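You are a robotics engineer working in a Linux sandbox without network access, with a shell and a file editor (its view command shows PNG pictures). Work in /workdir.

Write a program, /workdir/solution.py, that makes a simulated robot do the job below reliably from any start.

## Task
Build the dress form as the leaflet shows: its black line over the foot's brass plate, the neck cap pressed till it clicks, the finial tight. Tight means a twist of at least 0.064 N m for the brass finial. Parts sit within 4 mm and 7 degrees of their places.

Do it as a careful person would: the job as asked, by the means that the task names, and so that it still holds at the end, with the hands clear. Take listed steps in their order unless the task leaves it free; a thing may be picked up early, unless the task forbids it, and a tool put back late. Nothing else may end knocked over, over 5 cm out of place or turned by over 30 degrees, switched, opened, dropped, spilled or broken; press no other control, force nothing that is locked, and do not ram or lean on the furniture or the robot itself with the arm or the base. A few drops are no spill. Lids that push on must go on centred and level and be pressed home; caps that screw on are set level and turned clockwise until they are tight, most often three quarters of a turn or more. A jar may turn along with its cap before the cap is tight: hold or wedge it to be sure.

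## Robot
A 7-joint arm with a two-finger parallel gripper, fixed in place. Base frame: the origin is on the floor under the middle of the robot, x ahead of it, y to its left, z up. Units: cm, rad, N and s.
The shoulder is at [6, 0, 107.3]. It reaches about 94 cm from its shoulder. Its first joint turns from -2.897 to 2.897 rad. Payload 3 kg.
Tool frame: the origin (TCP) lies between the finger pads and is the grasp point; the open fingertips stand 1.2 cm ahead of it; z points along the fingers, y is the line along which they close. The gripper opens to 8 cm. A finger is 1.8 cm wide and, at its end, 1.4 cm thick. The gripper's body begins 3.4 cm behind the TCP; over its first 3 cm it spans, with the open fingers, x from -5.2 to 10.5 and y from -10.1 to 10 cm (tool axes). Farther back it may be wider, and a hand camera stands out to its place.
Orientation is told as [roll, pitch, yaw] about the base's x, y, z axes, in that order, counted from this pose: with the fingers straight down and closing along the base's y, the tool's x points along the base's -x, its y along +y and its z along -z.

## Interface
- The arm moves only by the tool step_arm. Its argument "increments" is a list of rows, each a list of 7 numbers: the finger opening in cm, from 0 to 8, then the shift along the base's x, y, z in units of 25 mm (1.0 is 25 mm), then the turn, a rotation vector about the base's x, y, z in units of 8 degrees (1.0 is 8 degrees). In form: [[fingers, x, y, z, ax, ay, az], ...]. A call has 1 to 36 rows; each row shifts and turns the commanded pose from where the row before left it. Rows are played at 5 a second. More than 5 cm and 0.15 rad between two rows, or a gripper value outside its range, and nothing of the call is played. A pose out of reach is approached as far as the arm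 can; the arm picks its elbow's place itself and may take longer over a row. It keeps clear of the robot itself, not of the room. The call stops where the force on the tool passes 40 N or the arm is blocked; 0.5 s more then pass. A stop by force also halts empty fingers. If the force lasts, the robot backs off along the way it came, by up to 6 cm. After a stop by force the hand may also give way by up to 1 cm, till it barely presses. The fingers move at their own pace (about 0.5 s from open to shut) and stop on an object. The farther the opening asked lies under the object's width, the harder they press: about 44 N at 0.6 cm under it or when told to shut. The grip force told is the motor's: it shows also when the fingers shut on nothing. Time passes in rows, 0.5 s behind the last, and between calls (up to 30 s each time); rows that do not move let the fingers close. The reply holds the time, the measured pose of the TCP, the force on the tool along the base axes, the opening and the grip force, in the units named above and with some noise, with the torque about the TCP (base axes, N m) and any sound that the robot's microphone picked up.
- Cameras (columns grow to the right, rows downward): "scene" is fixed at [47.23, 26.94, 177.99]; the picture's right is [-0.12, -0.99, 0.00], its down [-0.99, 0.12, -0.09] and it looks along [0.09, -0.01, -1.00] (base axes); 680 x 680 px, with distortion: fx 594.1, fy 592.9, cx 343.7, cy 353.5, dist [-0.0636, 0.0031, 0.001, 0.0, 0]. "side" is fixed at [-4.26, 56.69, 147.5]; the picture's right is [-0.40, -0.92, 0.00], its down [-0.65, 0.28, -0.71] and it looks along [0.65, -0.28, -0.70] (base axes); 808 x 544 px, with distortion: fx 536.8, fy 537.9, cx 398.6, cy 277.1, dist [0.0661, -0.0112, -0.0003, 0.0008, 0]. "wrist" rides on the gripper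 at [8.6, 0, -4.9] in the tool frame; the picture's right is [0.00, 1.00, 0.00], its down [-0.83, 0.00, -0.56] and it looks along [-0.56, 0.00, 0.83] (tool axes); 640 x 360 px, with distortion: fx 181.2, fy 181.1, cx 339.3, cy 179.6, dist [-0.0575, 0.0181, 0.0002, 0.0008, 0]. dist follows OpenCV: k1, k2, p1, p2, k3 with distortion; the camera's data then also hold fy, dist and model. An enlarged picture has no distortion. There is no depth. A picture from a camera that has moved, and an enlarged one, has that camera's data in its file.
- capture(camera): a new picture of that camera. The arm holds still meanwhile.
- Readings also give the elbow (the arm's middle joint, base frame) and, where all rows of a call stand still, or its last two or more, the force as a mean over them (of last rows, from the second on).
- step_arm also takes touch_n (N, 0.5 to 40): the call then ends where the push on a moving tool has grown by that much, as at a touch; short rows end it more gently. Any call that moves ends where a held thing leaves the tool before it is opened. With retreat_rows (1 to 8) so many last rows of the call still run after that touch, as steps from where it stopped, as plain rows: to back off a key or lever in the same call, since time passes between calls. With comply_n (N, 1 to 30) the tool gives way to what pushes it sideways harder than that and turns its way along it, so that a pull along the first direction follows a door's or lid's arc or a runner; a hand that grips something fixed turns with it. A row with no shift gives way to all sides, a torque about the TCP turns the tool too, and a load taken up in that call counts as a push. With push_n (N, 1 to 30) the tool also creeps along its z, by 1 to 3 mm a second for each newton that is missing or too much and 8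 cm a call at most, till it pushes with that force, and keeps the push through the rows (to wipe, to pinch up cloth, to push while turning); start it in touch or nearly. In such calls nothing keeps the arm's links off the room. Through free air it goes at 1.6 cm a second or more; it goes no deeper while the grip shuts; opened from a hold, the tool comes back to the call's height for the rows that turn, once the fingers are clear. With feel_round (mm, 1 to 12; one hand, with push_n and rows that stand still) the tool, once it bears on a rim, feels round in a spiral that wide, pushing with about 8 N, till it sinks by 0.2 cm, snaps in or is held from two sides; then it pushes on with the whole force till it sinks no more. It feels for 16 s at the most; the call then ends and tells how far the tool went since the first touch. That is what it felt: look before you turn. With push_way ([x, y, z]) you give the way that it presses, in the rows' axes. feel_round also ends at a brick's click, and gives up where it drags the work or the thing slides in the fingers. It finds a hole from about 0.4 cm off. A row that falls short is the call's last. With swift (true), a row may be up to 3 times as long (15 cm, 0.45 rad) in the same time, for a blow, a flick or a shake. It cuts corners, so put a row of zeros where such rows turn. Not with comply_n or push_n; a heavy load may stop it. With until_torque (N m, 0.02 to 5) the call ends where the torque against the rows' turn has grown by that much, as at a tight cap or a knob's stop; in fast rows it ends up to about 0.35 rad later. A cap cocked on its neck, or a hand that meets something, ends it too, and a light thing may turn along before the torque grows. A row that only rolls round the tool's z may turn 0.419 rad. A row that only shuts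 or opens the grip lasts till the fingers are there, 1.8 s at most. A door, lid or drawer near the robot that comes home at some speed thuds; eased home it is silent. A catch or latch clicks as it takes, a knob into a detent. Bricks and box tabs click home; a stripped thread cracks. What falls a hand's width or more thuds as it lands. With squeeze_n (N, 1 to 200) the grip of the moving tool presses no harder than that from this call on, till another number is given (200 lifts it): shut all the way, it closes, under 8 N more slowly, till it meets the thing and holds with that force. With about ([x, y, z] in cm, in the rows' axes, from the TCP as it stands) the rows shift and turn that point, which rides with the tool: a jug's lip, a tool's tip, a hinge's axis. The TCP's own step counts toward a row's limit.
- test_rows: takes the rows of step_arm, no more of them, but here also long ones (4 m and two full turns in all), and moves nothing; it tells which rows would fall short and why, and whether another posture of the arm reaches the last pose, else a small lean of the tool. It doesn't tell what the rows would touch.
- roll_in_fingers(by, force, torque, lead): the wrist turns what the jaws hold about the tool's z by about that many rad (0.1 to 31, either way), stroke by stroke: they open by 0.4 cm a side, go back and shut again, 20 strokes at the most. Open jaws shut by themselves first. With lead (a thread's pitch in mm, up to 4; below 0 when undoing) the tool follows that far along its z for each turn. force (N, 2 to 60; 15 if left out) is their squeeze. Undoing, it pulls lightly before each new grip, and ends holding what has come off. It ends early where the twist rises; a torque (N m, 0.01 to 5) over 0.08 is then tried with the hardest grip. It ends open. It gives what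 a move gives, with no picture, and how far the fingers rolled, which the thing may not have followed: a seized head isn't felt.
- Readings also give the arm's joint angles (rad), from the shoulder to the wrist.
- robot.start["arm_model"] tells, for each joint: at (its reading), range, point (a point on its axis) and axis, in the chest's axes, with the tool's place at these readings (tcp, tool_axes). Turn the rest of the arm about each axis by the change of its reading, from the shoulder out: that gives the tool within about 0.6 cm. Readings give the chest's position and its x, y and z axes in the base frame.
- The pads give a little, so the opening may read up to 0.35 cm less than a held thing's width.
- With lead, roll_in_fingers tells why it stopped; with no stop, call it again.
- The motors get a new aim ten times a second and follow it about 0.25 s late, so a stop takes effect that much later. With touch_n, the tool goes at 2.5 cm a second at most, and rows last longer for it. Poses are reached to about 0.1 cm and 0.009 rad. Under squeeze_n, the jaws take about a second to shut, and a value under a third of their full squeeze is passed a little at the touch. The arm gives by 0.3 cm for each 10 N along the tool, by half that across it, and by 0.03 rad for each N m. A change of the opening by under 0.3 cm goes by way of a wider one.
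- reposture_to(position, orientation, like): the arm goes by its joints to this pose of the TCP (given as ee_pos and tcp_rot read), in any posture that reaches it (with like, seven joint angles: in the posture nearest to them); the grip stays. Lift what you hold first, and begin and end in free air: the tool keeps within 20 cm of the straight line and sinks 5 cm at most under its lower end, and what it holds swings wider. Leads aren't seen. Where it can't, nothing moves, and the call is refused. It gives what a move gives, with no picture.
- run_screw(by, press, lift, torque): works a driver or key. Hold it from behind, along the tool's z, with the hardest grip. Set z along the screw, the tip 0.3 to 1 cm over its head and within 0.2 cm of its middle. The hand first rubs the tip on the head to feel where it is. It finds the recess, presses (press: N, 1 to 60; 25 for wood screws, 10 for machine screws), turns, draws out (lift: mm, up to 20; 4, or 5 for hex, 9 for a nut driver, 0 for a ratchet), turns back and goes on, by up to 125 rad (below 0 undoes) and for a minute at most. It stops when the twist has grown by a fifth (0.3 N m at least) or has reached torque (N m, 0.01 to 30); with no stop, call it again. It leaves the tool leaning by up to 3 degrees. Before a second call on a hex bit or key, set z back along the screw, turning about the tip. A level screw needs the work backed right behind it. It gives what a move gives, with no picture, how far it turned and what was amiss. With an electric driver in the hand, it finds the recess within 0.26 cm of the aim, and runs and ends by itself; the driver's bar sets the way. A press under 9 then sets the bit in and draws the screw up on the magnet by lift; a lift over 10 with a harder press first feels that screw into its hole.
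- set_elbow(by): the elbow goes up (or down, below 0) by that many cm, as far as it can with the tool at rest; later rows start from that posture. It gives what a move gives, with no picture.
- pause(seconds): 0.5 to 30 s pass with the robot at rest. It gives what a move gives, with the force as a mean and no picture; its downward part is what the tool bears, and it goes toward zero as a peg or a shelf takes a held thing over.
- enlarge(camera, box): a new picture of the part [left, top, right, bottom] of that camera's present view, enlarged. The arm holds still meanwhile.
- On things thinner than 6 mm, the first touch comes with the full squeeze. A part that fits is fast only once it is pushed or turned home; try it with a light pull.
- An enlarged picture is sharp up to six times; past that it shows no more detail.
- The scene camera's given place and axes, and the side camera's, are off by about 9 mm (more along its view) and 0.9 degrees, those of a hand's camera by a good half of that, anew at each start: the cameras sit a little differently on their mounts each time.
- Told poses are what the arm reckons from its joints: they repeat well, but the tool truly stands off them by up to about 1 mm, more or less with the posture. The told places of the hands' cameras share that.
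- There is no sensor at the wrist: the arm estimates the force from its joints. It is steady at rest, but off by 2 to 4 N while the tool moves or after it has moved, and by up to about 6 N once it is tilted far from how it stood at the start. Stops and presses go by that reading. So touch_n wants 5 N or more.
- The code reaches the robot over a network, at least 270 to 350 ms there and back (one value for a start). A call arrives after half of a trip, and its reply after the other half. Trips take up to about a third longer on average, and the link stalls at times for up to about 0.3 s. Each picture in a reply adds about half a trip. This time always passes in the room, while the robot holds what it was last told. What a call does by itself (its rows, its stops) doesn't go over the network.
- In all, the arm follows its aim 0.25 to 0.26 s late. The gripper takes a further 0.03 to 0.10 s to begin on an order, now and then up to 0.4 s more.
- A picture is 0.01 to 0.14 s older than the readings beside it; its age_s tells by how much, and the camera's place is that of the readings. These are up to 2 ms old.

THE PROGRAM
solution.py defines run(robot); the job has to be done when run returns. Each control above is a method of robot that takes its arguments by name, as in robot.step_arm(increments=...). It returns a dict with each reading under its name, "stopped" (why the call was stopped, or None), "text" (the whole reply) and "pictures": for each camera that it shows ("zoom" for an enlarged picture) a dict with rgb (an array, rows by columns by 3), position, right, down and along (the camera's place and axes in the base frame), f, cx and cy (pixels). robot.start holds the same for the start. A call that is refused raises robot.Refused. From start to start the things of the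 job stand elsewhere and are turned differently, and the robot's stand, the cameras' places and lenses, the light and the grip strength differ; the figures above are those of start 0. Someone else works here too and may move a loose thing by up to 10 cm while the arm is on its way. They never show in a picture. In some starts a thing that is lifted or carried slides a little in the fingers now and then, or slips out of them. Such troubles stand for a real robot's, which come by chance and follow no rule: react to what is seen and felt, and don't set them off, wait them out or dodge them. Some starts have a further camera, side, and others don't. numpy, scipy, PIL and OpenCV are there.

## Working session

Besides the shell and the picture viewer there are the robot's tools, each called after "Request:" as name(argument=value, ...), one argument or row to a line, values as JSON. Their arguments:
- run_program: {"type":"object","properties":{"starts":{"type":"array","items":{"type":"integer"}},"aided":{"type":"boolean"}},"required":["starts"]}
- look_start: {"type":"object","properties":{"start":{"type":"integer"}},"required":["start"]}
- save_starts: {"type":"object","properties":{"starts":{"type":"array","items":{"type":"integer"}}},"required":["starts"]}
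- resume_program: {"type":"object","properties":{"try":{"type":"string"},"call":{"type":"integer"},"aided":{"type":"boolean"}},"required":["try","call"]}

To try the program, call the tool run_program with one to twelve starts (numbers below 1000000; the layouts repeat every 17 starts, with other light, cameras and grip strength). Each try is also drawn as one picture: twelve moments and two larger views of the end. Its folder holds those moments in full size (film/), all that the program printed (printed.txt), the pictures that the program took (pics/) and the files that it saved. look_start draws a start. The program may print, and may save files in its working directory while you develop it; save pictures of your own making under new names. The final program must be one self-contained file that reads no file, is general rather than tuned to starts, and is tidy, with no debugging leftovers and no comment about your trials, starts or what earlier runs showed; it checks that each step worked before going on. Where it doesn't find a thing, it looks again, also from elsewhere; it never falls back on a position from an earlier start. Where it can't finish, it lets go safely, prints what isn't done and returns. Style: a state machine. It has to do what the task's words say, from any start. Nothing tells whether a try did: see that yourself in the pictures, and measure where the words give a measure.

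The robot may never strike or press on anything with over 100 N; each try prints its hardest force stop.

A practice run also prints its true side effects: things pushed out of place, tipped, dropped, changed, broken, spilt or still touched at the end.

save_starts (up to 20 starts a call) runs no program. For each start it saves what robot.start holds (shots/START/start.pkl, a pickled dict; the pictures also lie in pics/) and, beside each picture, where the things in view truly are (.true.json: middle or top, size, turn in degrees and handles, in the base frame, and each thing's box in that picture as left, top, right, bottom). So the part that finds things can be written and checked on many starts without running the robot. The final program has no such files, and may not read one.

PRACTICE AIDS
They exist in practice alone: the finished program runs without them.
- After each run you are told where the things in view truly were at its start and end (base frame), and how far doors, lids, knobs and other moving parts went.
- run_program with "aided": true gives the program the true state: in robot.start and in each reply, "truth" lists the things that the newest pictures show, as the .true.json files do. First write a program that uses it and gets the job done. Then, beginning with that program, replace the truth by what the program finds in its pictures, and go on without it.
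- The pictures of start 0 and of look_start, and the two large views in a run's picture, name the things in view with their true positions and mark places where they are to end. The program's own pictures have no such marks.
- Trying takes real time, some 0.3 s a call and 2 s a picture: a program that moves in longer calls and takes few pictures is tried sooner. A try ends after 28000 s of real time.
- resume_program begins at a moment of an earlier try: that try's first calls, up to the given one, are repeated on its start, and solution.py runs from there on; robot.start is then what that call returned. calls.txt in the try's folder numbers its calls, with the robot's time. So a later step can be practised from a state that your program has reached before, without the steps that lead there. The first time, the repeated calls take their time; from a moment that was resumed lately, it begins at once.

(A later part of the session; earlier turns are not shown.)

```bash
cd /workdir && ls && cat src/a_head.py src/b_solids.py src/c_parts.py
```

```text
b1.pkl
b2.pkl
bundle.py
core.py
data.py
devlib.py
exp1.py
exp2.py
exp3.py
exp4.py
exp5.py
exp6.py
mk.sh
mont.py
mshots.py
o1.txt
o2.txt
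ov.py
ov2.py
pics
rect.py
runs
shapes0.py
shots
solution.py
src
start0
t0.py
t1.py
t10.py
t11.py
t12.py
t2.py
t3.py
t4.py
t5.py
t6.py
t7.py
t8.py
t9.py
t_b1.py
t_b2.py
t_fit0.py
top_truth.pkl
v
viz.py
worlds.pkl
"""Builds the dress form.

Every part is found by fitting its shape to the edges in camera pictures: roughly in the scene camera,
then closely in the wrist camera. A state machine fetches the parts in the leaflet's order, seats them,
tightens the finial and turns the form back so that its black line stands over the brass plate.
Lengths are in cm, angles in rad, poses are 4 x 4 matrices in the base frame.
"""
import itertools

import cv2
import numpy as np
from scipy.spatial import cKDTree
from scipy.spatial.transform import Rotation

DEG = np.pi / 180
EX, EY, EZ = np.eye(3)
ARM_ROOT = np.array([6.0, 0.0, 107.3])


# ---------------------------------------------------------------- poses

def unit(v):
    return v / np.maximum(np.linalg.norm(v, axis=-1, keepdims=True), 1e-12)


def wrap(angle):
    return (angle + np.pi) % (2 * np.pi) - np.pi


def turn(vector):
    return cv2.Rodrigues(np.asarray(vector, float))[0]


def turn_vector(rot):
    return Rotation.from_matrix(rot).as_rotvec()


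def pose(position=(0, 0, 0), rot=np.eye(3)):
    result = np.eye(4)
    result[:3, :3], result[:3, 3] = rot, position
    return result


def upright(position, yaw=0.0):
    return pose(position, turn(yaw * EZ))


def inverse(frame):
    return pose(-frame[:3, :3].T @ frame[:3, 3], frame[:3, :3].T)


def apply(frame, points):
    return np.asarray(points, float) @ frame[:3, :3].T + frame[:3, 3]


def shifted(frame, shift):
    return pose(frame[:3, 3] + shift, frame[:3, :3])


def twisted(frame, twist, centre):
    """The frame turned by twist[3:] about a point, then shifted by twist[:3]."""
    rot = turn(twist[3:])
    return pose(centre + rot @ (frame[:3, 3] - centre) + twist[:3], rot @ frame[:3, :3])


def yaw_of(frame):
    return np.arctan2(frame[1, 0] - frame[0, 1], frame[0, 0] + frame[1, 1])


def tilt_of(frame):
    return np.arccos(np.clip(frame[2, 2], -1, 1))


def angle_between(a, b):
    return np.linalg.norm(turn_vector(a[:3, :3] @ b[:3, :3].T))


def heading(angle):
    return np.array([np.cos(angle), np.sin(angle), 0.0])


def azimuth_of(point):
    return np.arctan2(point[1] - ARM_ROOT[1], point[0] - ARM_ROOT[0])


def flat_distance(a, b):
    return np.hypot(a[0] - b[0], a[1] - b[1])


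# ---------------------------------------------------------------- solids

def edge_line(start, end, normal_a, normal_b, spacing=0.12):
    """Samples of a straight edge, as rows of point, tangent and the normals of its two faces."""
    start, end = np.asarray(start, float), np.asarray(end, float)
    length = np.linalg.norm(end - start)
    count = int(np.clip(length / spacing, 2, 40))
    margin = min(0.1 / length, 0.25)
    points = start + np.linspace(margin, 1 - margin, count)[:, None] * (end - start)
    return np.stack(np.broadcast_arrays(points, unit(end - start), np.asarray(normal_a, float),
                                        np.asarray(normal_b, float)), axis=1)


def edge_loop(corners, normal):
    """Samples of a closed outline drawn on a flat face."""
    return np.concatenate([edge_line(a, b, normal, normal) for a, b in zip(corners, np.roll(corners, 1, axis=0))])


class Block:
    """A box between two corners, with edges eased by a bevel."""
    skin = None

    def __init__(self, low, high, bevel=0.0, rooted=False):
        self.low, self.high = np.minimum(low, high).astype(float), np.maximum(low, high).astype(float)
        middle, half = (self.low + self.high) / 2, (self.high - self.low) / 2
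        lines = []
        for k, sign_i, sign_j in itertools.product(range(3), (-1, 1), (-1, 1)):
            along, a, b = np.eye(3)[k], sign_i * np.eye(3)[k - 1], sign_j * np.eye(3)[k - 2]
            at_root = rooted and a[2] + b[2] < 0
            point = middle + (a + b) * (half - (0 if at_root else bevel))
            faces = (a + b + EZ,) * 2 if at_root else (a, b)
            lines.append(edge_line(point - along * half, point + along * half, *faces))
        self.edges = np.concatenate(lines)

    def contains(self, points, margin):
        return np.all((points > self.low + margin) & (points < self.high - margin), axis=-1)

    def depth(self, points):
        """About how far the points lie inside; below zero outside."""
        outside = np.maximum(self.low - points, points - self.high)
        return -np.linalg.norm(np.maximum(outside, 0), axis=-1) - np.minimum(outside.max(axis=-1), 0)

    def cloud(self, spacing):
        ticks = [np.linspace(a, b, int(np.ceil((b - a) / spacing)) + 1) for a, b in zip(self.low, self.high)]
        grid = np.stack(np.meshgrid(*ticks), axis=-1).reshape(-1, 3)
        return grid[~self.contains(grid, 1e-6)]


class Loft:
    """A body of oval rings (z, half width, half depth, shift along y), listed from bottom to top.

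    Round rings are given as (z, radius); a power over 2 makes the ovals squarer. The rings named in sharp
    show as edges; bore is the radius of a hole along the axis.
    """
    ANGLES = np.linspace(0, 2 * np.pi, 72, endpoint=False)

    def __init__(self, rings, sharp=(0, -1), bore=0.0, power=2.0):
        rings = np.array([(r[0], r[1], r[1], 0) if len(r) == 2 else (*r, 0)[:4] for r in rings], float)
        self.rings, self.bore, self.power = rings, bore, power
        points, normals, firsts, lasts = [], [], [], []
        for lower, upper in zip(rings, rings[1:]):
            count = int(np.linalg.norm(upper - lower) / 0.17) + 2
            band, tangents = self.circles(np.linspace(lower, upper, count))
            points.append(band)
            normals.append(unit(np.cross(tangents, band[-1] - band[0])))
            firsts.append(normals[-1][0])
            lasts.append(normals[-1][-1])
        self.skin = np.concatenate(points), np.concatenate(normals)
        circles, tangents = self.circles(rings)
        below, above = [-EZ] + lasts, firsts + [EZ]
        self.edges = np.concatenate([np.zeros((0, 4, 3))] + [
            np.stack(np.broadcast_arrays(circles[i], unit(tangents[i]), below[i], above[i]), axis=1) for i in sharp])

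    def circles(self, rings):
        z, a, b, y = (column[:, None] for column in rings.T)
        cos, sin = np.cos(self.ANGLES), np.sin(self.ANGLES)
        swell = (np.abs(cos) ** self.power + np.abs(sin) ** self.power) ** (-1 / self.power)
        points = np.stack(np.broadcast_arrays(a * swell * cos, y + b * swell * sin, z), axis=-1)
        return points, np.roll(points, -1, axis=1) - np.roll(points, 1, axis=1)

    def ring_at(self, z):
        return [np.interp(z, self.rings[:, 0], self.rings[:, k]) for k in (1, 2, 3)]

    def contains(self, points, margin):
        x, y, z = np.moveaxis(points, -1, 0)
        a, b, shift = self.ring_at(z)
        inside = np.abs(x / (a - margin)) ** self.power + np.abs((y - shift) / (b - margin)) ** self.power < 1
        if self.bore:
            inside &= np.hypot(x, y) > self.bore + margin
        return inside & (z > self.rings[0, 0] + margin) & (z < self.rings[-1, 0] - margin)

    def cloud(self, spacing):
        points = self.skin[0].reshape(-1, 3)
        ends = [self.circles(self.rings[[0, -1]] * [1, k, k, 1])[0].reshape(-1, 3) for k in (0.1, 0.4, 0.7)]
        points = np.concatenate([self.circles(self.rings[[0, -1]])[0].reshape(-1, 3), points] + ends)
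        return points[np.unique(np.round(points / spacing), axis=0, return_index=True)[1]]

    def horizon(self, eye):
        """The points where rays from the eye graze the skin, with the skin's normals there."""
        points, normals = self.skin
        facing = np.einsum("ijk,ijk->ij", normals, eye - points)
        found = []
        for axis in (0, 1):
            i, j = np.nonzero(facing * np.roll(facing, -1, axis) < 0)
            if axis == 0:
                i, j = i[i < len(facing) - 1], j[i < len(facing) - 1]
            after = (i + 1, j) if axis == 0 else (i, (j + 1) % facing.shape[1])
            share = (facing[i, j] / (facing[i, j] - facing[after]))[:, None]
            found.append([(1 - share) * grid[i, j] + share * grid[after] for grid in (points, normals)])
        return np.concatenate([f[0] for f in found]), unit(np.concatenate([f[1] for f in found]))


class Shape:
    """Solids and drawn lines that move as one."""
    RAY_STEPS = np.cumsum(np.geomspace(0.12, 0.9, 26))

    def __init__(self, solids, marks=(), spacing=0.6):
        self.solids = solids
        self.edges = np.concatenate([s.edges for s in solids] + list(marks))
        self.cloud = np.concatenate([s.cloud(spacing) for s in solids])
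        self.low, self.high = self.cloud.min(axis=0), self.cloud.max(axis=0)
        self.middle = np.array([0, 0, (self.low[2] + self.high[2]) / 2])
        self.width = (self.high - self.low)[:2].min()
        self.radius = np.linalg.norm(self.cloud - self.middle, axis=1).max()

    def hides(self, points, eye):
        """Whether this shape lies between the points and the eye, all in its own frame."""
        rays = unit(eye - points)
        nearest = np.einsum("ij,ij->i", self.middle - points, rays)
        gap = np.linalg.norm(points + nearest[:, None] * rays - self.middle, axis=1)
        near = np.flatnonzero((gap < self.radius) & (nearest > -self.radius))
        begin = np.maximum(nearest[near] - self.radius, 0)
        samples = points[near, None] + (begin[:, None] + self.RAY_STEPS)[..., None] * rays[near, None]
        hidden = np.zeros(len(points), bool)
        for solid in self.solids:
            hidden[near] |= solid.contains(samples, 0.03).any(axis=1)
        return hidden

    def outline(self, eye):
        """Points of the edges that face the eye, and the normals of the planes through them and the eye."""
        point, tangent, face_a, face_b = np.moveaxis(self.edges, 1, 0)
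        ray = unit(eye - point)
        shown = np.maximum(np.einsum("ij,ij->i", face_a, ray), np.einsum("ij,ij->i", face_b, ray)) > 0.05
        found = [(point[shown], unit(np.cross(tangent[shown], ray[shown])))]
        found += [s.horizon(eye) for s in self.solids if s.skin is not None]
        return np.concatenate([f[0] for f in found]), np.concatenate([f[1] for f in found])

# ---------------------------------------------------------------- the parts
# Each part's frame lies in its underside, on the form's axis, with x along the oval and the front at -y.

TABLE = 74.0
BOARD_TOP = 0.8
OVAL = 2.3


def tenon(z, half_x=1.165, half_y=0.777, height=1.93):
    return Block([-half_x, -half_y, z], [half_x, half_y, z + height], rooted=True)


def front_line(loft):
    """The corners of the line down the front of a loft."""
    return np.array([(0, y - b - 0.02, z) for z, _, b, y in loft.rings])


def section_shape(lofts, others):
    marks = []
    for corners, side in itertools.product(map(front_line, lofts), (-0.1, 0.1)):
        for lower, upper in zip(corners, corners[1:]):
            normal = unit(np.cross(EX, upper - lower))
            marks.append(edge_line(lower + side * EX, upper + side * EX, normal, normal))
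    return Shape(lofts + others, marks)


def rim(radius, z):
    """A circle that shows from above."""
    edges = Loft([(z - 1, radius), (z, radius)], sharp=(-1,)).edges
    edges[:, 2] = EZ
    return edges


def flat_box(half_x, half_y, z):
    return np.array([[-half_x, -half_y, z], [half_x, -half_y, z], [half_x, half_y, z], [-half_x, half_y, z]])


HIP_BODY = Loft([(0, 4.60, 3.11, 0.09), (1.2, 4.67, 3.20, 0.135), (2.4, 4.66, 3.22, 0.16), (3.6, 4.345, 3.04, 0.11),
            (4.79, 3.895, 2.75, 0.04)], power=OVAL)
WAIST_BODY = Loft([(0, 3.90, 2.755, 0.035), (0.92, 3.56, 2.53, 0), (1.84, 3.24, 2.30, -0.03), (2.76, 3.15, 2.26, -0.05),
              (3.68, 3.33, 2.38, -0.08), (4.6, 3.54, 2.49, -0.15)], power=OVAL)
BUST_BODY = Loft([(0, 3.55, 2.46, -0.13), (1.05, 3.85, 2.79, -0.32), (2.1, 3.96, 3.05, -0.46), (3.15, 4.20, 3.0, -0.30),
             (4.2, 4.33, 2.81, -0.095)], power=OVAL)
SHOULDER_BODY = Loft([(0, 4.33, 2.825, -0.10), (0.8, 4.6, 2.62, 0), (1.6, 4.8, 2.39, 0.07), (2.1, 4.735, 2.16, 0.08),
                 (2.6, 4.33, 1.94, 0.09), (3.1, 3.29, 1.68, 0.10), (3.6, 1.865, 1.43, 0.09), (4.0, 1.33, 1.35, 0.045)],
                sharp=(0,), power=OVAL)
NECK = Loft([(4.0, 1.3), (4.6, 1.31), (5.79, 1.285)], sharp=(-1,))

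PINE = (-0.3, 0.07, 0.02)
WHITE, SLATE, IRON = (0.25, -0.2, -0.42), (-0.42, -0.3, -0.56), (-0.64, -0.22, -0.47)
RED, WALNUT, LINEN, BRASS = (-0.25, 0.77, 0.41), (-0.45, 0.14, 0.02), (0.08, -0.1, -0.155), (-0.5, 0.13, 0.98)


class Thing:
    """A kind of thing on the table.

    colour is told against the table's; turns is how often the shape repeats in a full turn, 0 if it is round;
    seat is its height over the foot's underside in the finished form.
    """

    def __init__(self, name, shape, colour, turns, seat=0.0):
        self.name, self.shape, self.colour = name, shape, np.float32(colour)
        self.turns, self.seat = turns, seat
        self.line = np.concatenate([front_line(s) for s in shape.solids if s.skin is not None]) if colour is LINEN else None

    def yaws(self, rot):
        """Yaws that cover all the ways in which the thing can look in this orientation."""
        turns = self.turns if rot[2, 2] > 0.99 else 1
        return np.arange(0, 2 * np.pi / turns - 1e-6, min(1.2 / self.shape.radius, 15 * DEG)) if turns else np.zeros(1)

    def resting(self, rot, spot, height):
        """The pose with this orientation whose middle is over the spot and whose lowest point is at that height."""
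        low = ((self.shape.cloud - self.shape.middle) @ rot[2]).min()
        return pose(np.array([spot[0], spot[1], height - low]) - rot @ self.shape.middle, rot)

    def lying(self):
        """The orientations, other than upright, in which the thing can rest."""
        if self not in PARTS or self is CUSHION:
            return []
        count = np.arange(600) + 0.5
        ups = np.array([np.sin(b) * heading(a) + np.cos(b) * EZ for a, b in zip(2.39996 * count, np.arccos(1 - count / 300))])
        if not self.turns:
            ups = np.array([np.sin(b) * EX + np.cos(b) * EZ for b in np.linspace(0, np.pi, 61)])
        heights = -(ups @ (self.shape.cloud - self.shape.cloud.mean(axis=0)).T).min(axis=1)
        lowest = np.where(ups @ ups.T > np.cos(20 * DEG), heights, np.inf).min(axis=1)
        ups = ups[(heights <= lowest) & (ups[:, 2] < 0.85) & ((ups[:, 1] >= 0) | (self.turns != 2))]
        return [turn(unit(np.cross(up, EZ) + 1e-9 * EY) * np.arccos(up[2])) for up in ups]


FOOT = Thing("foot", Shape(
    [Loft([(0, 5.75), (0.46, 5.75), (1.0, 3.37)], sharp=(0,)), Loft([(1.0, 3.37), (2.36, 3.37)], sharp=(-1,)),
     Block([-1.5, -3.55, 1.45], [1.5, -2.9, 2.21])], [edge_loop(flat_box(0.61, 0.457, 2.36), EZ)]), IRON, 1)
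CUSHION = Thing("pin cushion", Shape(
    [Loft([(0, 2.35), (0.34, 2.71), (0.95, 2.88), (1.48, 2.71), (1.83, 2.23)], sharp=(), bore=1.38)],
    [rim(1.02, 1.44), rim(1.38, 1.83)]), RED, 0, 2.4)
POST = Thing("post", Shape(
    [Block([-0.576, -0.4, 0], [0.576, 0.4, 1.6]), tenon(7.8, 0.576, 0.4, 1.57),
     Loft([(1.6, 0.88), (3.77, 0.88), (4.2, 0.63), (4.7, 0.83), (5.2, 0.63), (5.63, 0.88), (7.8, 0.88)])]),
    WALNUT, 2, 0.8)
PLATE = Thing("oval plate", Shape(
    [Loft([(0, 4.42, 2.92), (0.15, 4.57, 3.08), (0.82, 4.57, 3.08), (0.97, 4.42, 2.92)], sharp=(), power=OVAL),
     tenon(0.97)]), WALNUT, 2, 8.6)
HIP = Thing("hip section", section_shape([HIP_BODY], [tenon(4.79)]), LINEN, 1, 9.55)
WAIST = Thing("waist section", section_shape([WAIST_BODY], [tenon(4.6)]), LINEN, 1, 14.33)
BUST = Thing("bust section", section_shape([BUST_BODY], [tenon(4.2)]), LINEN, 1, 18.93)
SHOULDER = Thing("shoulder section", section_shape(
    [SHOULDER_BODY, NECK], [Loft([(5.79, 0.49), (6.39, 0.49), (6.575, 0.38)], sharp=(0,))]), LINEN, 1, 23.12)
CAP = Thing("neck cap", Shape(
    [Loft([(0, 1.385), (0.57, 1.44), (1.06, 1.44), (1.41, 1.2)]), Loft([(1.41, 0.29), (2.12, 0.29), (2.3, 0.19)], sharp=(0,))]),
    WALNUT, 0, 28.9)
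FINIAL = Thing("finial", Shape(
    [Loft([(0, 0.77), (0.1, 0.775), (0.5, 0.575), (0.72, 0.85), (1.21, 1.09), (1.98, 1.135), (2.58, 0.79)])]),
    BRASS, 0, 30.3)
PARTS = [CUSHION, POST, PLATE, HIP, WAIST, BUST, SHOULDER, CAP, FINIAL]

BOARD = Thing("board", Shape([Block([-14.5, -14.5, 0], [14.5, 14.5, BOARD_TOP])], spacing=1.0), SLATE, 4)
HOLDER = Shape([Block([-2, -2, -0.1], [2, 2, 1.6])])
POST_IN_HOLDER = Thing("post", Shape(HOLDER.solids + POST.shape.solids), PINE, 2)
LEAFLET = Thing("leaflet", Shape([Block([-21, -0.1, -15.2], [21, 0.1, 15.2])], spacing=1.5), WHITE, 1)
LEAFLET_LEAN = turn(-29.5 * DEG * EX)


class Joint:
    """How a part is held and joined.

    It is gripped where it is so wide along its x and its y, with the fingertips just over the height floor.
    It is lowered through entry onto its seat, where it rests proud by so much till it is pressed or screwed.
    """

    def __init__(self, widths, floor, entry, proud=0.0):
        self.widths, self.floor, self.entry, self.proud = widths, floor, entry, proud


JOINTS = {
    CUSHION: Joint((5.7, 5.7), 0.05, 0.3),
    POST: Joint((None, 0.8), 7.8, 3.5),
    PLATE: Joint((2.33, 1.55), 0.97, 1.6),
    HIP: Joint((2.33, 1.55), 4.79, 1.95),
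    WAIST: Joint((2.33, 1.55), 4.6, 1.95),
    BUST: Joint((2.33, 1.55), 4.2, 1.95),
    SHOULDER: Joint((2.6, 2.6), 3.95, 1.95),
    CAP: Joint((2.8, 2.8), 0.0, 0.8, 0.2),
    FINIAL: Joint((2.2, 2.2), 0.35, 0.9, 0.6),
}
```

```bash
cd /workdir && cat src/d_fit.py src/e_find.py
```

```text
# ---------------------------------------------------------------- fitting shapes to pictures

class View:
    """An undistorted picture with its camera: x to the right, y down, z along the view."""
    FAINT = 0.016

    def __init__(self, picture, camera=None, tool=None):
        self.rgb = picture["rgb"]
        self.f, self.centre = picture["f"], np.array([picture["cx"], picture["cy"]])
        self.size = np.array(self.rgb.shape[1::-1])
        self.camera, self.tool = told_camera(picture) if camera is None else camera, tool
        self.covers = []
        logs = np.log(cv2.GaussianBlur(self.rgb.astype(np.float32), (0, 0), 0.8) + 25)
        self.tones = logs @ np.float32([[1 / 3, 1.5, 0.75], [1 / 3, -1.5, 0.75], [1 / 3, 0, -1.5]])

    @property
    def eye(self):
        return self.camera[:3, 3]

    def project(self, points):
        local = (np.asarray(points, float) - self.eye) @ self.camera[:3, :3]
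        return self.centre + self.f * local[..., :2] / np.maximum(local[..., 2:], 1e-3)

    def ground(self, pixels, height):
        """Where the rays of these pixels meet a level plane."""
        local = (np.asarray(pixels, float) - self.centre) / self.f
        rays = np.concatenate([local, np.ones_like(local[..., :1])], axis=-1) @ self.camera[:3, :3].T
        return self.eye + rays * (height - self.eye[2]) / np.minimum(rays[..., 2:], -1e-3)

    def shows(self, pixels, margin=3):
        return np.all((pixels > margin) & (pixels < self.size - 1 - margin), axis=-1)

    def scale(self, point):
        """Pixels to the cm at this point."""
        return self.f / max((point - self.eye) @ self.camera[:3, 2], 1.0)

    def sample(self, image, pixels):
        pixels = np.asarray(pixels, np.float32)
        return cv2.remap(image, pixels[..., 0], pixels[..., 1], cv2.INTER_LINEAR, borderMode=cv2.BORDER_REPLICATE)

    def hidden(self, points, shape, frame):
        result = np.zeros(len(points), bool)
        for cover, place in [(shape, frame)] + self.covers:
            back = inverse(place)
            result |= cover.hides(apply(back, points), apply(back, self.eye))
        return result

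    def outline(self, shape, frame, spacing=5.0):
        """The shape's visible edges, evenly spaced: points, pixels and the edges' normals in the picture."""
        points, normals = shape.outline(apply(inverse(frame), self.eye))
        points, normals = apply(frame, points), normals @ frame[:3, :3].T
        pixels, across = self.project(points), unit(normals @ self.camera[:3, :2])
        keep = np.flatnonzero(self.shows(pixels))
        cells = np.floor(pixels[keep] / spacing) @ [4, 4096] + np.round(np.arctan2(*across[keep].T) * 4 / np.pi) % 4
        keep = keep[np.unique(cells, return_index=True)[1]]
        keep = keep[~self.hidden(points[keep], shape, frame)]
        return points[keep], pixels[keep], across[keep]

    def edges_near(self, pixels, across, width):
        """Edges met along the normals: their distances in pixels and strengths from 0 to 1, a row a point.

        Sharp edges count more than the soft ones of shadows.
        """
        reach = int(2.5 * width) + 5
        steps = np.arange(-reach, reach + 1.0)
        line = pixels[:, None] + steps[:, None] * across[:, None]
        side = 1.5 * across[:, None, ::-1] * [1, -1]
        left, middle, right = (self.sample(self.tones, line + k * side) for k in (-1, 0, 1))
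        mean = (left + middle + right) / 3
        change = (mean[:, 2:] - mean[:, :-2]) / 2
        slope = np.linalg.norm(change, axis=-1)
        slanting = np.linalg.norm((right - left)[:, 4:-4], axis=-1) / 3
        before, here, after = slope[:, 2:-4], slope[:, 3:-3], slope[:, 4:-2]
        peak = (here >= before) & (here > after) & (here > 2 * slanting)
        fraction = 0.5 * (before - after) / np.minimum(before - 2 * here + after, -1e-9)
        flanks = ((change[:, :-6] + change[:, 6:]) * change[:, 3:-3]).sum(axis=-1) / (2 * here + 1e-9)
        sharp = np.maximum(here - np.maximum(flanks, 0), 0)
        strength = sharp ** 2 / (sharp ** 2 + self.FAINT ** 2)
        return steps[4:-4] + np.where(peak, fraction, 0), np.where(peak, strength, 0)

    def motion(self, points, across, centre):
        """How far the edges move along their normals, in pixels, for each part of a twist about centre."""
        local = (points - self.eye) @ self.camera[:3, :3]
        depth = local[:, 2:]
        slopes = np.hstack([across, -(across * local[:, :2]).sum(axis=1, keepdims=True) / depth]) * self.f / depth
        slopes = slopes @ self.camera[:3, :3].T
        return np.hstack([slopes, np.cross(points - centre, slopes)])


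def told_camera(picture):
    axes = np.column_stack([picture["right"], picture["down"], picture["along"]])
    return pose(picture["position"], Rotation.from_matrix(axes).as_matrix())


def match(distances, strengths, predicted, width):
    """For each point the likeliest of its edges: the distance to it and a weight."""
    likely = strengths * np.exp(-0.5 * ((distances - predicted[:, None]) / np.reshape(width, (-1, 1))) ** 2)
    rows, best = np.arange(len(likely)), likely.argmax(axis=1)
    return distances[rows, best], likely[rows, best]


def support(shape, frame, views, tolerance=0.05):
    """How well the pictures' edges bear out this pose, from 0 to 1, for each view."""
    result = []
    for view in views:
        _, pixels, across = view.outline(shape, frame)
        width = max(tolerance * view.scale(frame[:3, 3]), 1.2)
        result.append(match(*view.edges_near(pixels, across, width), np.zeros(len(pixels)), width)[1].mean()
                      if len(pixels) >= 12 else 0.0)
    return np.array(result)


def narrowing_widths(view, frame, error):
    """Search widths in pixels, from one that spans this error down to the finest."""
    scale = view.scale(frame[:3, 3])
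    widest, finest = max(error * scale, 2.0), max(0.03 * scale, 1.2)
    return [*np.geomspace(widest, finest, int(np.log2(widest / finest)) + 2), finest]


def fit(shape, frame, views, slack, error, pivot=None):
    """Moves the shape, from a pose that is off by about error, till its edges meet those in the views.

    slack tells how far it may move: three lengths and three angles along and about the axes of the pivot,
    which by default are the shape's own, through its middle.
    """
    back = inverse(frame)
    pivot = frame @ pose(shape.middle) if pivot is None else pivot
    axes = np.kron(np.eye(2), pivot[:3, :3])
    stiffness = axes @ np.diag(np.asarray(slack, float) ** -2) @ axes.T
    for width in narrowing_widths(views[0], frame, error):
        centre = apply(frame @ back, pivot[:3, 3])
        found = []
        for view in views:
            points, pixels, across = view.outline(shape, frame)
            if len(points):
                found.append((view.motion(points, across, centre), *view.edges_near(pixels, across, width)))
        if not found:
            break
        motion, distances, strengths = (np.concatenate(column) for column in zip(*found))
        strayed = np.concatenate([centre - pivot[:3, 3], turn_vector((frame @ back)[:3, :3])])
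        twist = np.zeros(6)
        for narrowing in (1.0, 0.85, 0.7, 0.6):
            wanted, weight = match(distances, strengths, motion @ twist, width * narrowing)
            weighted = motion.T * weight / (4 * width ** 2)
            twist = np.linalg.solve(weighted @ motion + stiffness, weighted @ wanted - stiffness @ strayed)
        frame = twisted(frame, twist, centre)
    return frame


def calibrate(shape, frame, views):
    """Fits a level thing on the table and the error in the mount of the camera that took the views.

    Gives the thing's pose and the true camera's pose in the frame of the told one.
    """
    told, mount = [view.camera for view in views], np.eye(4)
    stiffness = np.array([3, 3, 0.05, 0.002, 0.002, 1] + [0.6] * 3 + [0.012] * 3) ** -2.0
    for width in narrowing_widths(views[0], frame, 0.8) + [1.5] * 2:
        strayed = np.r_[0, 0, frame[2, 3] - TABLE, np.cross(EZ, frame[:3, 2]), mount[:3, 3], turn_vector(mount[:3, :3])]
        matrix, wanted = np.diag(stiffness), -stiffness * strayed
        for view in views:
            points, pixels, across = view.outline(shape, frame)
            distances, weight = match(*view.edges_near(pixels, across, width), np.zeros(len(points)), width)
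            motion = np.hstack([view.motion(points, across, frame[:3, 3]),
                                -view.motion(points, across, view.eye) @ np.kron(np.eye(2), view.camera[:3, :3])])
            weighted = motion.T * weight / (4 * width ** 2)
            matrix, wanted = matrix + weighted @ motion, wanted + weighted @ distances
        change = np.linalg.solve(matrix, wanted)
        frame, mount = twisted(frame, change[:6], frame[:3, 3]), mount @ pose(change[6:9], turn(change[9:]))
        for view, camera in zip(views, told):
            view.camera = camera @ mount
    return frame, mount
# ---------------------------------------------------------------- finding things

CONVINCING, PLAUSIBLE = 0.68, 0.45


def edge_field(view, middle, half, zoom):
    """The edges in a square of the picture, resized: complex numbers of their strength and doubled direction."""
    shrunk = cv2.GaussianBlur(view.tones, (0, 0), 0.4 / zoom) if zoom < 0.7 else view.tones
    matrix = np.hstack([zoom * np.eye(2), (half - zoom * middle)[:, None]])
    tones = cv2.warpAffine(shrunk, matrix, (2 * half + 1, 2 * half + 1), borderMode=cv2.BORDER_REPLICATE)
    slopes = (cv2.Sobel(tones, cv2.CV_32F, 1, 0) + 1j * cv2.Sobel(tones, cv2.CV_32F, 0, 1)) / 8
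    doubled = (slopes ** 2).sum(axis=-1)
    size, angle = np.sqrt(np.abs(doubled)), np.angle(doubled) / 2
    rows, columns = np.indices(size.shape, np.float32)
    beside = [cv2.remap(size, columns + k * np.cos(angle), rows + k * np.sin(angle), cv2.INTER_LINEAR) for k in (-1, 1, -3, 3)]
    sharp = np.maximum(size - np.minimum(*beside[2:]), 0) * (size >= np.maximum(*beside[:2]))
    field = doubled / (size ** 2 + 1e-12) * sharp ** 2 / (sharp ** 2 + View.FAINT ** 2)
    return cv2.GaussianBlur(np.dstack([field.real, field.imag]).astype(np.float32), (0, 0), 1.3) * 3.2


def slide(shape, frames, view, reach):
    """Shifts each pose level, by up to reach, to where its outline best meets the picture's edges.

    Gives the scores and the shifted poses, the best first.
    """
    middles = [apply(frame, shape.middle) for frame in frames]
    centre = np.mean(middles, axis=0)
    zoom = min((20 + 4 * shape.radius) / (shape.radius * view.scale(centre)), 1.0)
    steps = int(reach * view.scale(centre) * zoom) + 1
    half = int(1.5 * shape.radius * view.scale(centre) * zoom) + steps + 4
    field = edge_field(view, view.project(centre), half, zoom)
    windows = np.lib.stride_tricks.sliding_window_view(field, (2 * steps + 1,) * 2, (0, 1))
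    result = []
    for frame, middle in zip(frames, middles):
        _, pixels, across = view.outline(shape, frame, 3 / zoom)
        at = np.clip(np.round((pixels - view.project(centre)) * zoom).astype(int) + half - steps, 0, len(windows) - 1)
        doubled = np.float32([across[:, 0] ** 2 - across[:, 1] ** 2, 2 * across[:, 0] * across[:, 1]]).T
        scores = np.tensordot(doubled, windows[at[:, 1], at[:, 0]], 2) / (len(at) + 10)
        row, column = np.unravel_index(scores.argmax(), scores.shape)
        place = view.ground(view.project(middle) + (np.array([column, row]) - steps) / zoom, middle[2])
        result.append((scores.max(), shifted(frame, place - middle)))
    return sorted(result, key=lambda item: -item[0])


def leanings(thing, frame):
    """The pose leant to all sides, as on the edge of a board."""
    middle = apply(frame, thing.shape.middle)
    angles = (11 * DEG,) if thing.shape.radius > 2 else (14 * DEG, 28 * DEG)
    return [twisted(frame, np.r_[0, 0, 0, angle * heading(way)], middle) for angle in angles for way in np.arange(8) * np.pi / 4]


def settle_on(thing, frames, views, reach):
    """The best fit that grows from these guesses, with its support."""
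    best = [frame for _, frame in slide(thing.shape, frames, views[0], reach)[:3]]
    leant = slide(thing.shape, [lean for frame in best[:2] for lean in leanings(thing, frame)], views[0], 0.8)
    fits = [fit(thing.shape, frame, views, [0.5, 0.5, 0.5, 0.1, 0.1, 0.2], 0.3) for frame in best + [f for _, f in leant[:3]]]
    return max(((support(thing.shape, frame, views).mean(), frame) for frame in fits), key=lambda item: item[0])


class Overview:
    """Enlarged pictures of one camera, joined into a view straight down on the table around middle."""
    PER_CM, COARSE = 14, 0.5

    def __init__(self, pictures, middle, reach, camera):
        size, eye = 2 * self.PER_CM * reach, camera[:3, 3]
        down = pose(eye, np.column_stack([-EY, -EX, -EZ]))
        f = self.PER_CM * (eye[2] - TABLE)
        cx, cy = size / 2 - self.PER_CM * (middle - eye) @ down[:3, :2]
        rays = camera[:3, :3].T @ down[:3, :3] @ np.linalg.inv([[f, 0, cx], [0, f, cy], [0, 0, 1]])
        total = np.zeros((size, size, 4), np.float32)
        for picture in pictures:
            rows, columns = picture["rgb"].shape[:2]
            weight = np.outer(np.hanning(rows), np.hanning(columns)).astype(np.float32)[..., None]
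            lens = np.array([[picture["f"], 0, picture["cx"]], [0, picture["f"], picture["cy"]], [0, 0, 1]])
            total += cv2.warpPerspective(np.dstack([picture["rgb"] * weight, weight]), lens @ rays, (size, size),
                                         flags=cv2.INTER_LINEAR | cv2.WARP_INVERSE_MAP)
        rgb = (total[..., :3] / np.maximum(total[..., 3:], 1e-12)).astype(np.uint8)
        self.view = View({"rgb": rgb, "f": f, "cx": cx, "cy": cy}, down)
        half = int(size * self.COARSE / 2)
        self.field = cv2.split(edge_field(self.view, np.full(2, size / 2), half, self.COARSE))
        tones = cv2.resize(self.view.tones, self.field[0].shape, interpolation=cv2.INTER_AREA)
        inner = tones[half // 3:-half // 3:4, half // 3:-half // 3:4].reshape(-1, 3)
        self.table = np.median(inner[(inner[:, 2] > 0.25) & (inner[:, 1] < 0.5)], axis=0)
        self.tones = tones - self.table
        self.unclaimed, self.on_boards = np.ones_like(self.field[0]), np.zeros_like(self.field[0])

    def likeness(self, thing, tones):
        spread = np.float32([0.3, 0.07, 0.1]) + 0.15 * np.abs(thing.colour)
        return 1 / (1 + (((tones - thing.colour) / spread) ** 2).sum(axis=-1) / 2)

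    def tint(self, thing, frame):
        """How well the colour where the thing would be matches the thing's."""
        points = apply(frame, thing.shape.middle + 0.8 * (thing.shape.cloud - thing.shape.middle))
        tones = self.view.sample(self.view.tones, self.view.project(points)[None])[0]
        return self.likeness(thing, np.median(tones, axis=0) - self.table)

    def paint(self, mask, shape, frame, value):
        pixels = self.view.project(apply(frame, shape.cloud)) * self.COARSE
        cv2.fillConvexPoly(mask, cv2.convexHull(pixels.astype(np.int32)), value)

    def cross_out(self, shape, frame):
        """Nothing else is sought where this shape shows."""
        self.paint(self.unclaimed, shape, frame, 0)

    def outlined(self, thing, rot):
        """For each place, how well its edges meet the thing's outline from straight above, at the best yaw."""
        shape = HOLDER if thing is POST_IN_HOLDER else thing.shape
        half = int(1.3 * shape.radius * self.PER_CM * self.COARSE) + 3
        _, pixels, across = self.view.outline(shape, thing.resting(rot, self.view.eye, TABLE), 2 / self.COARSE)
        offsets, across = (pixels - self.view.centre) * self.COARSE @ [1, 1j], across @ [1, 1j]
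        score = 0
        for spin in np.exp(1j * thing.yaws(rot)):
            kernel = np.zeros((2 * half + 1,) * 2, complex)
            at = np.round(offsets * spin) + half * (1 + 1j)
            np.add.at(kernel, (at.imag.astype(int), at.real.astype(int)), (across * spin) ** 2 / len(at))
            score = np.maximum(score, cv2.filter2D(self.field[0], -1, kernel.real) + cv2.filter2D(self.field[1], -1, kernel.imag))
        return score

    def spots(self, thing, orientations, count):
        """Pixels with much of the thing's colour within an outline like its own, the likeliest first."""
        width = thing.shape.width * self.PER_CM * self.COARSE
        coloured = cv2.blur(self.likeness(thing, self.tones), (int(0.8 * width) | 1,) * 2)
        score = np.max([self.outlined(thing, rot) for rot in orientations], axis=0) * np.sqrt(coloured) * self.unclaimed
        if thing is POST_IN_HOLDER:
            score *= cv2.erode(self.on_boards, np.ones((int(width),) * 2)) + 0.2
        for _ in range(count):
            peak = cv2.minMaxLoc(score)[3]
            cv2.circle(score, peak, int(width / 2 + 1.5 * self.PER_CM * self.COARSE), 0, -1)
            yield np.array(peak) / self.COARSE

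    def guesses(self, thing, orientations, count):
        """Poses of the thing in these orientations, with their scores, up to the first convincing one."""
        levels = [thing.resting(rot, (0, 0), TABLE + BOARD_TOP / 2) for rot in orientations]
        for pixel in self.spots(thing, orientations, count):
            spot = self.view.ground(pixel, TABLE + thing.shape.width / 2)
            frames = [upright([spot[0], spot[1], 0], yaw) @ level for level in levels for yaw in thing.yaws(level)]
            score, frame = settle_on(thing, frames, [self.view], 3.0)
            score *= self.tint(thing, frame) ** 0.1 * (1 if tilt_of(frame) < 40 * DEG else 0.85)
            yield score, thing, frame
            if score > CONVINCING:
                return

    def locate(self, things):
        """The poses of those of the things that show, sought upright first; no two get the same place."""
        guesses, found = [], {}
        for lying, count, enough in ((False, 5, CONVINCING), (False, 14, CONVINCING), (True, 5, PLAUSIBLE)):
            for thing in things:
                if thing not in found and (thing.lying() or not lying):
                    guesses += self.guesses(thing, thing.lying() if lying else [np.eye(3)], count)
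            for score, thing, frame in sorted(guesses, key=lambda guess: -guess[0]):
                pixel = np.clip(self.view.project(apply(frame, thing.shape.middle)) * self.COARSE, 0, len(self.tones) - 1)
                if score > enough and thing not in found and self.unclaimed[int(pixel[1]), int(pixel[0])]:
                    found[thing] = frame
                    self.cross_out(thing.shape, frame)
        return found

    def boards(self):
        result = []
        for pixel in self.spots(BOARD, [np.eye(3)], 2):
            frames = [upright(self.view.ground(pixel, TABLE), yaw) for yaw in BOARD.yaws(np.eye(3))]
            frame = fit(BOARD.shape, slide(BOARD.shape, frames, self.view, 3.0)[0][1], [self.view], [2, 2, 0.01, 0.001, 0.001, 0.1], 0.6)
            if support(BOARD.shape, frame, [self.view], 0.2)[0] > 0.4:
                self.paint(self.on_boards, BOARD.shape, frame, 1)
                result.append(frame)
        return result

    def leaflet(self):
        """The leaflet is where most print stands on white; it faces the robot, more or less."""
        printed = cv2.blur(np.hypot(*self.field), (15, 15)) * cv2.blur(self.likeness(LEAFLET, self.tones) ** 2, (15, 15))
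        peak = cv2.minMaxLoc(cv2.GaussianBlur(printed, (0, 0), 8 * self.PER_CM * self.COARSE))[3]
        spot = self.view.ground(np.array(peak) / self.COARSE, TABLE + 12)
        facing = azimuth_of(spot) - 90 * DEG
        for reach in (14, 4):
            frames = [LEAFLET.resting(turn(yaw * EZ) @ LEAFLET_LEAN, spot, TABLE) for yaw in facing + np.arange(-60, 61, 2) * DEG]
            frame = slide(LEAFLET.shape, frames, self.view, reach)[0][1]
            spot = frame[:3, 3]
        frame = fit(LEAFLET.shape, frame, [self.view], [2, 2, 2, 0.02, 0.02, 0.02], 0.6)
        return frame if support(LEAFLET.shape, frame, [self.view], 0.3)[0] > 0.35 else None


def line_shows(thing, frame, view):
    """From 1 where a section's black line shows where this pose puts it, to -1 where it should and does not."""
    heights = np.linspace(0.3, thing.line[-1, 2] - 0.3, 16)
    points = apply(frame, np.column_stack([0 * heights, np.interp(heights, thing.line[:, 2], thing.line[:, 1]), heights]))
    facing = unit(view.eye - points) @ -frame[:3, 1] > 0.2
    shown = facing & view.shows(view.project(points)) & ~view.hidden(points, thing.shape, frame)
    if shown.sum() < 4:
        return 0.0
    across = points[shown, None] + np.linspace(-0.6, 0.6, 25)[:, None] * frame[:3, 0]
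    profile = np.median(view.sample(view.tones, view.project(across))[..., 0], axis=0)
    darkness = min(profile[:6].max(), profile[-6:].max()) - np.convolve(profile, np.ones(3) / 3, "same")[8:17].min()
    return np.clip((darkness - 0.27) / 0.15, -1, 1)


def rightway(thing, frame, views):
    """A section's pose, or the same turned front to back, as its black line tells; and how clearly it tells."""
    other = twisted(frame, np.r_[0, 0, 0, np.pi * frame[:3, 2]], apply(frame, (thing.shape.low + thing.shape.high) / 2))
    frames = [frame, fit(thing.shape, other, views, [0.5, 0.5, 0.3, 0.05, 0.05, 0.1], 0.3)]
    merits = [sum(line_shows(thing, f, view) for view in views) + 3 * support(thing.shape, f, views).mean() for f in frames]
    return frames[int(np.argmax(merits))], abs(merits[0] - merits[1])


def recognise(thing, rough, views, reach):
    """The thing's pose in close views, within reach of a rough one, with its support."""
    middle = apply(rough, thing.shape.middle)
    spins = np.arange(0, 360, 180 * max(thing.turns, 1)) + [[-12], [0], [12]] if thing.turns else np.zeros(1)
    frames = [twisted(rough, np.r_[0, 0, 0, spin * DEG * rough[:3, 2]], middle) for spin in spins.ravel()]
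    results = [settle_on(thing, frames, views, reach)]
    if results[0][0] < CONVINCING or tilt_of(results[0][1]) > 40 * DEG:
        for rot, height in itertools.product([np.eye(3)] + thing.lying(), (TABLE, TABLE + BOARD_TOP)):
            frames = [thing.resting(turn(yaw * EZ) @ rot, middle, height) for yaw in thing.yaws(rot)]
            results.append(settle_on(thing, frames, views, reach))
    return max(results, key=lambda item: item[0] - 0.04 * (tilt_of(item[1]) > 40 * DEG))


def in_hand(thing, expected, view):
    """A held thing's pose in the tool's frame, with its support. It can only have slid between the pads."""
    def refined(frame, error):
        frame = fit(thing.shape, frame, [view], [0.15, 0.03, 0.2, 0.012, 0.04, 0.03], error, view.tool)
        return support(thing.shape, frame, [view])[0], inverse(view.tool) @ frame

    results = [refined(view.tool @ expected, 0.15)]
    if results[0][0] < CONVINCING:
        frames = [view.tool @ pose((x, 0, z), turn(pitch * DEG * EY)) @ expected for x, z, pitch in itertools.product(
            (-0.5, 0, 0.5), (-0.4, 0, 0.4, 0.8, 1.2), (-36, -27, -18, -9, 0, 9, 18, 27, 36))]
        frames.sort(key=lambda frame: -support(thing.shape, frame, [view], 0.15)[0])
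        results += [(score - 0.03, held) for score, held in (refined(frame, 0.25) for frame in frames[:5])]
    return max(results, key=lambda item: item[0])
```

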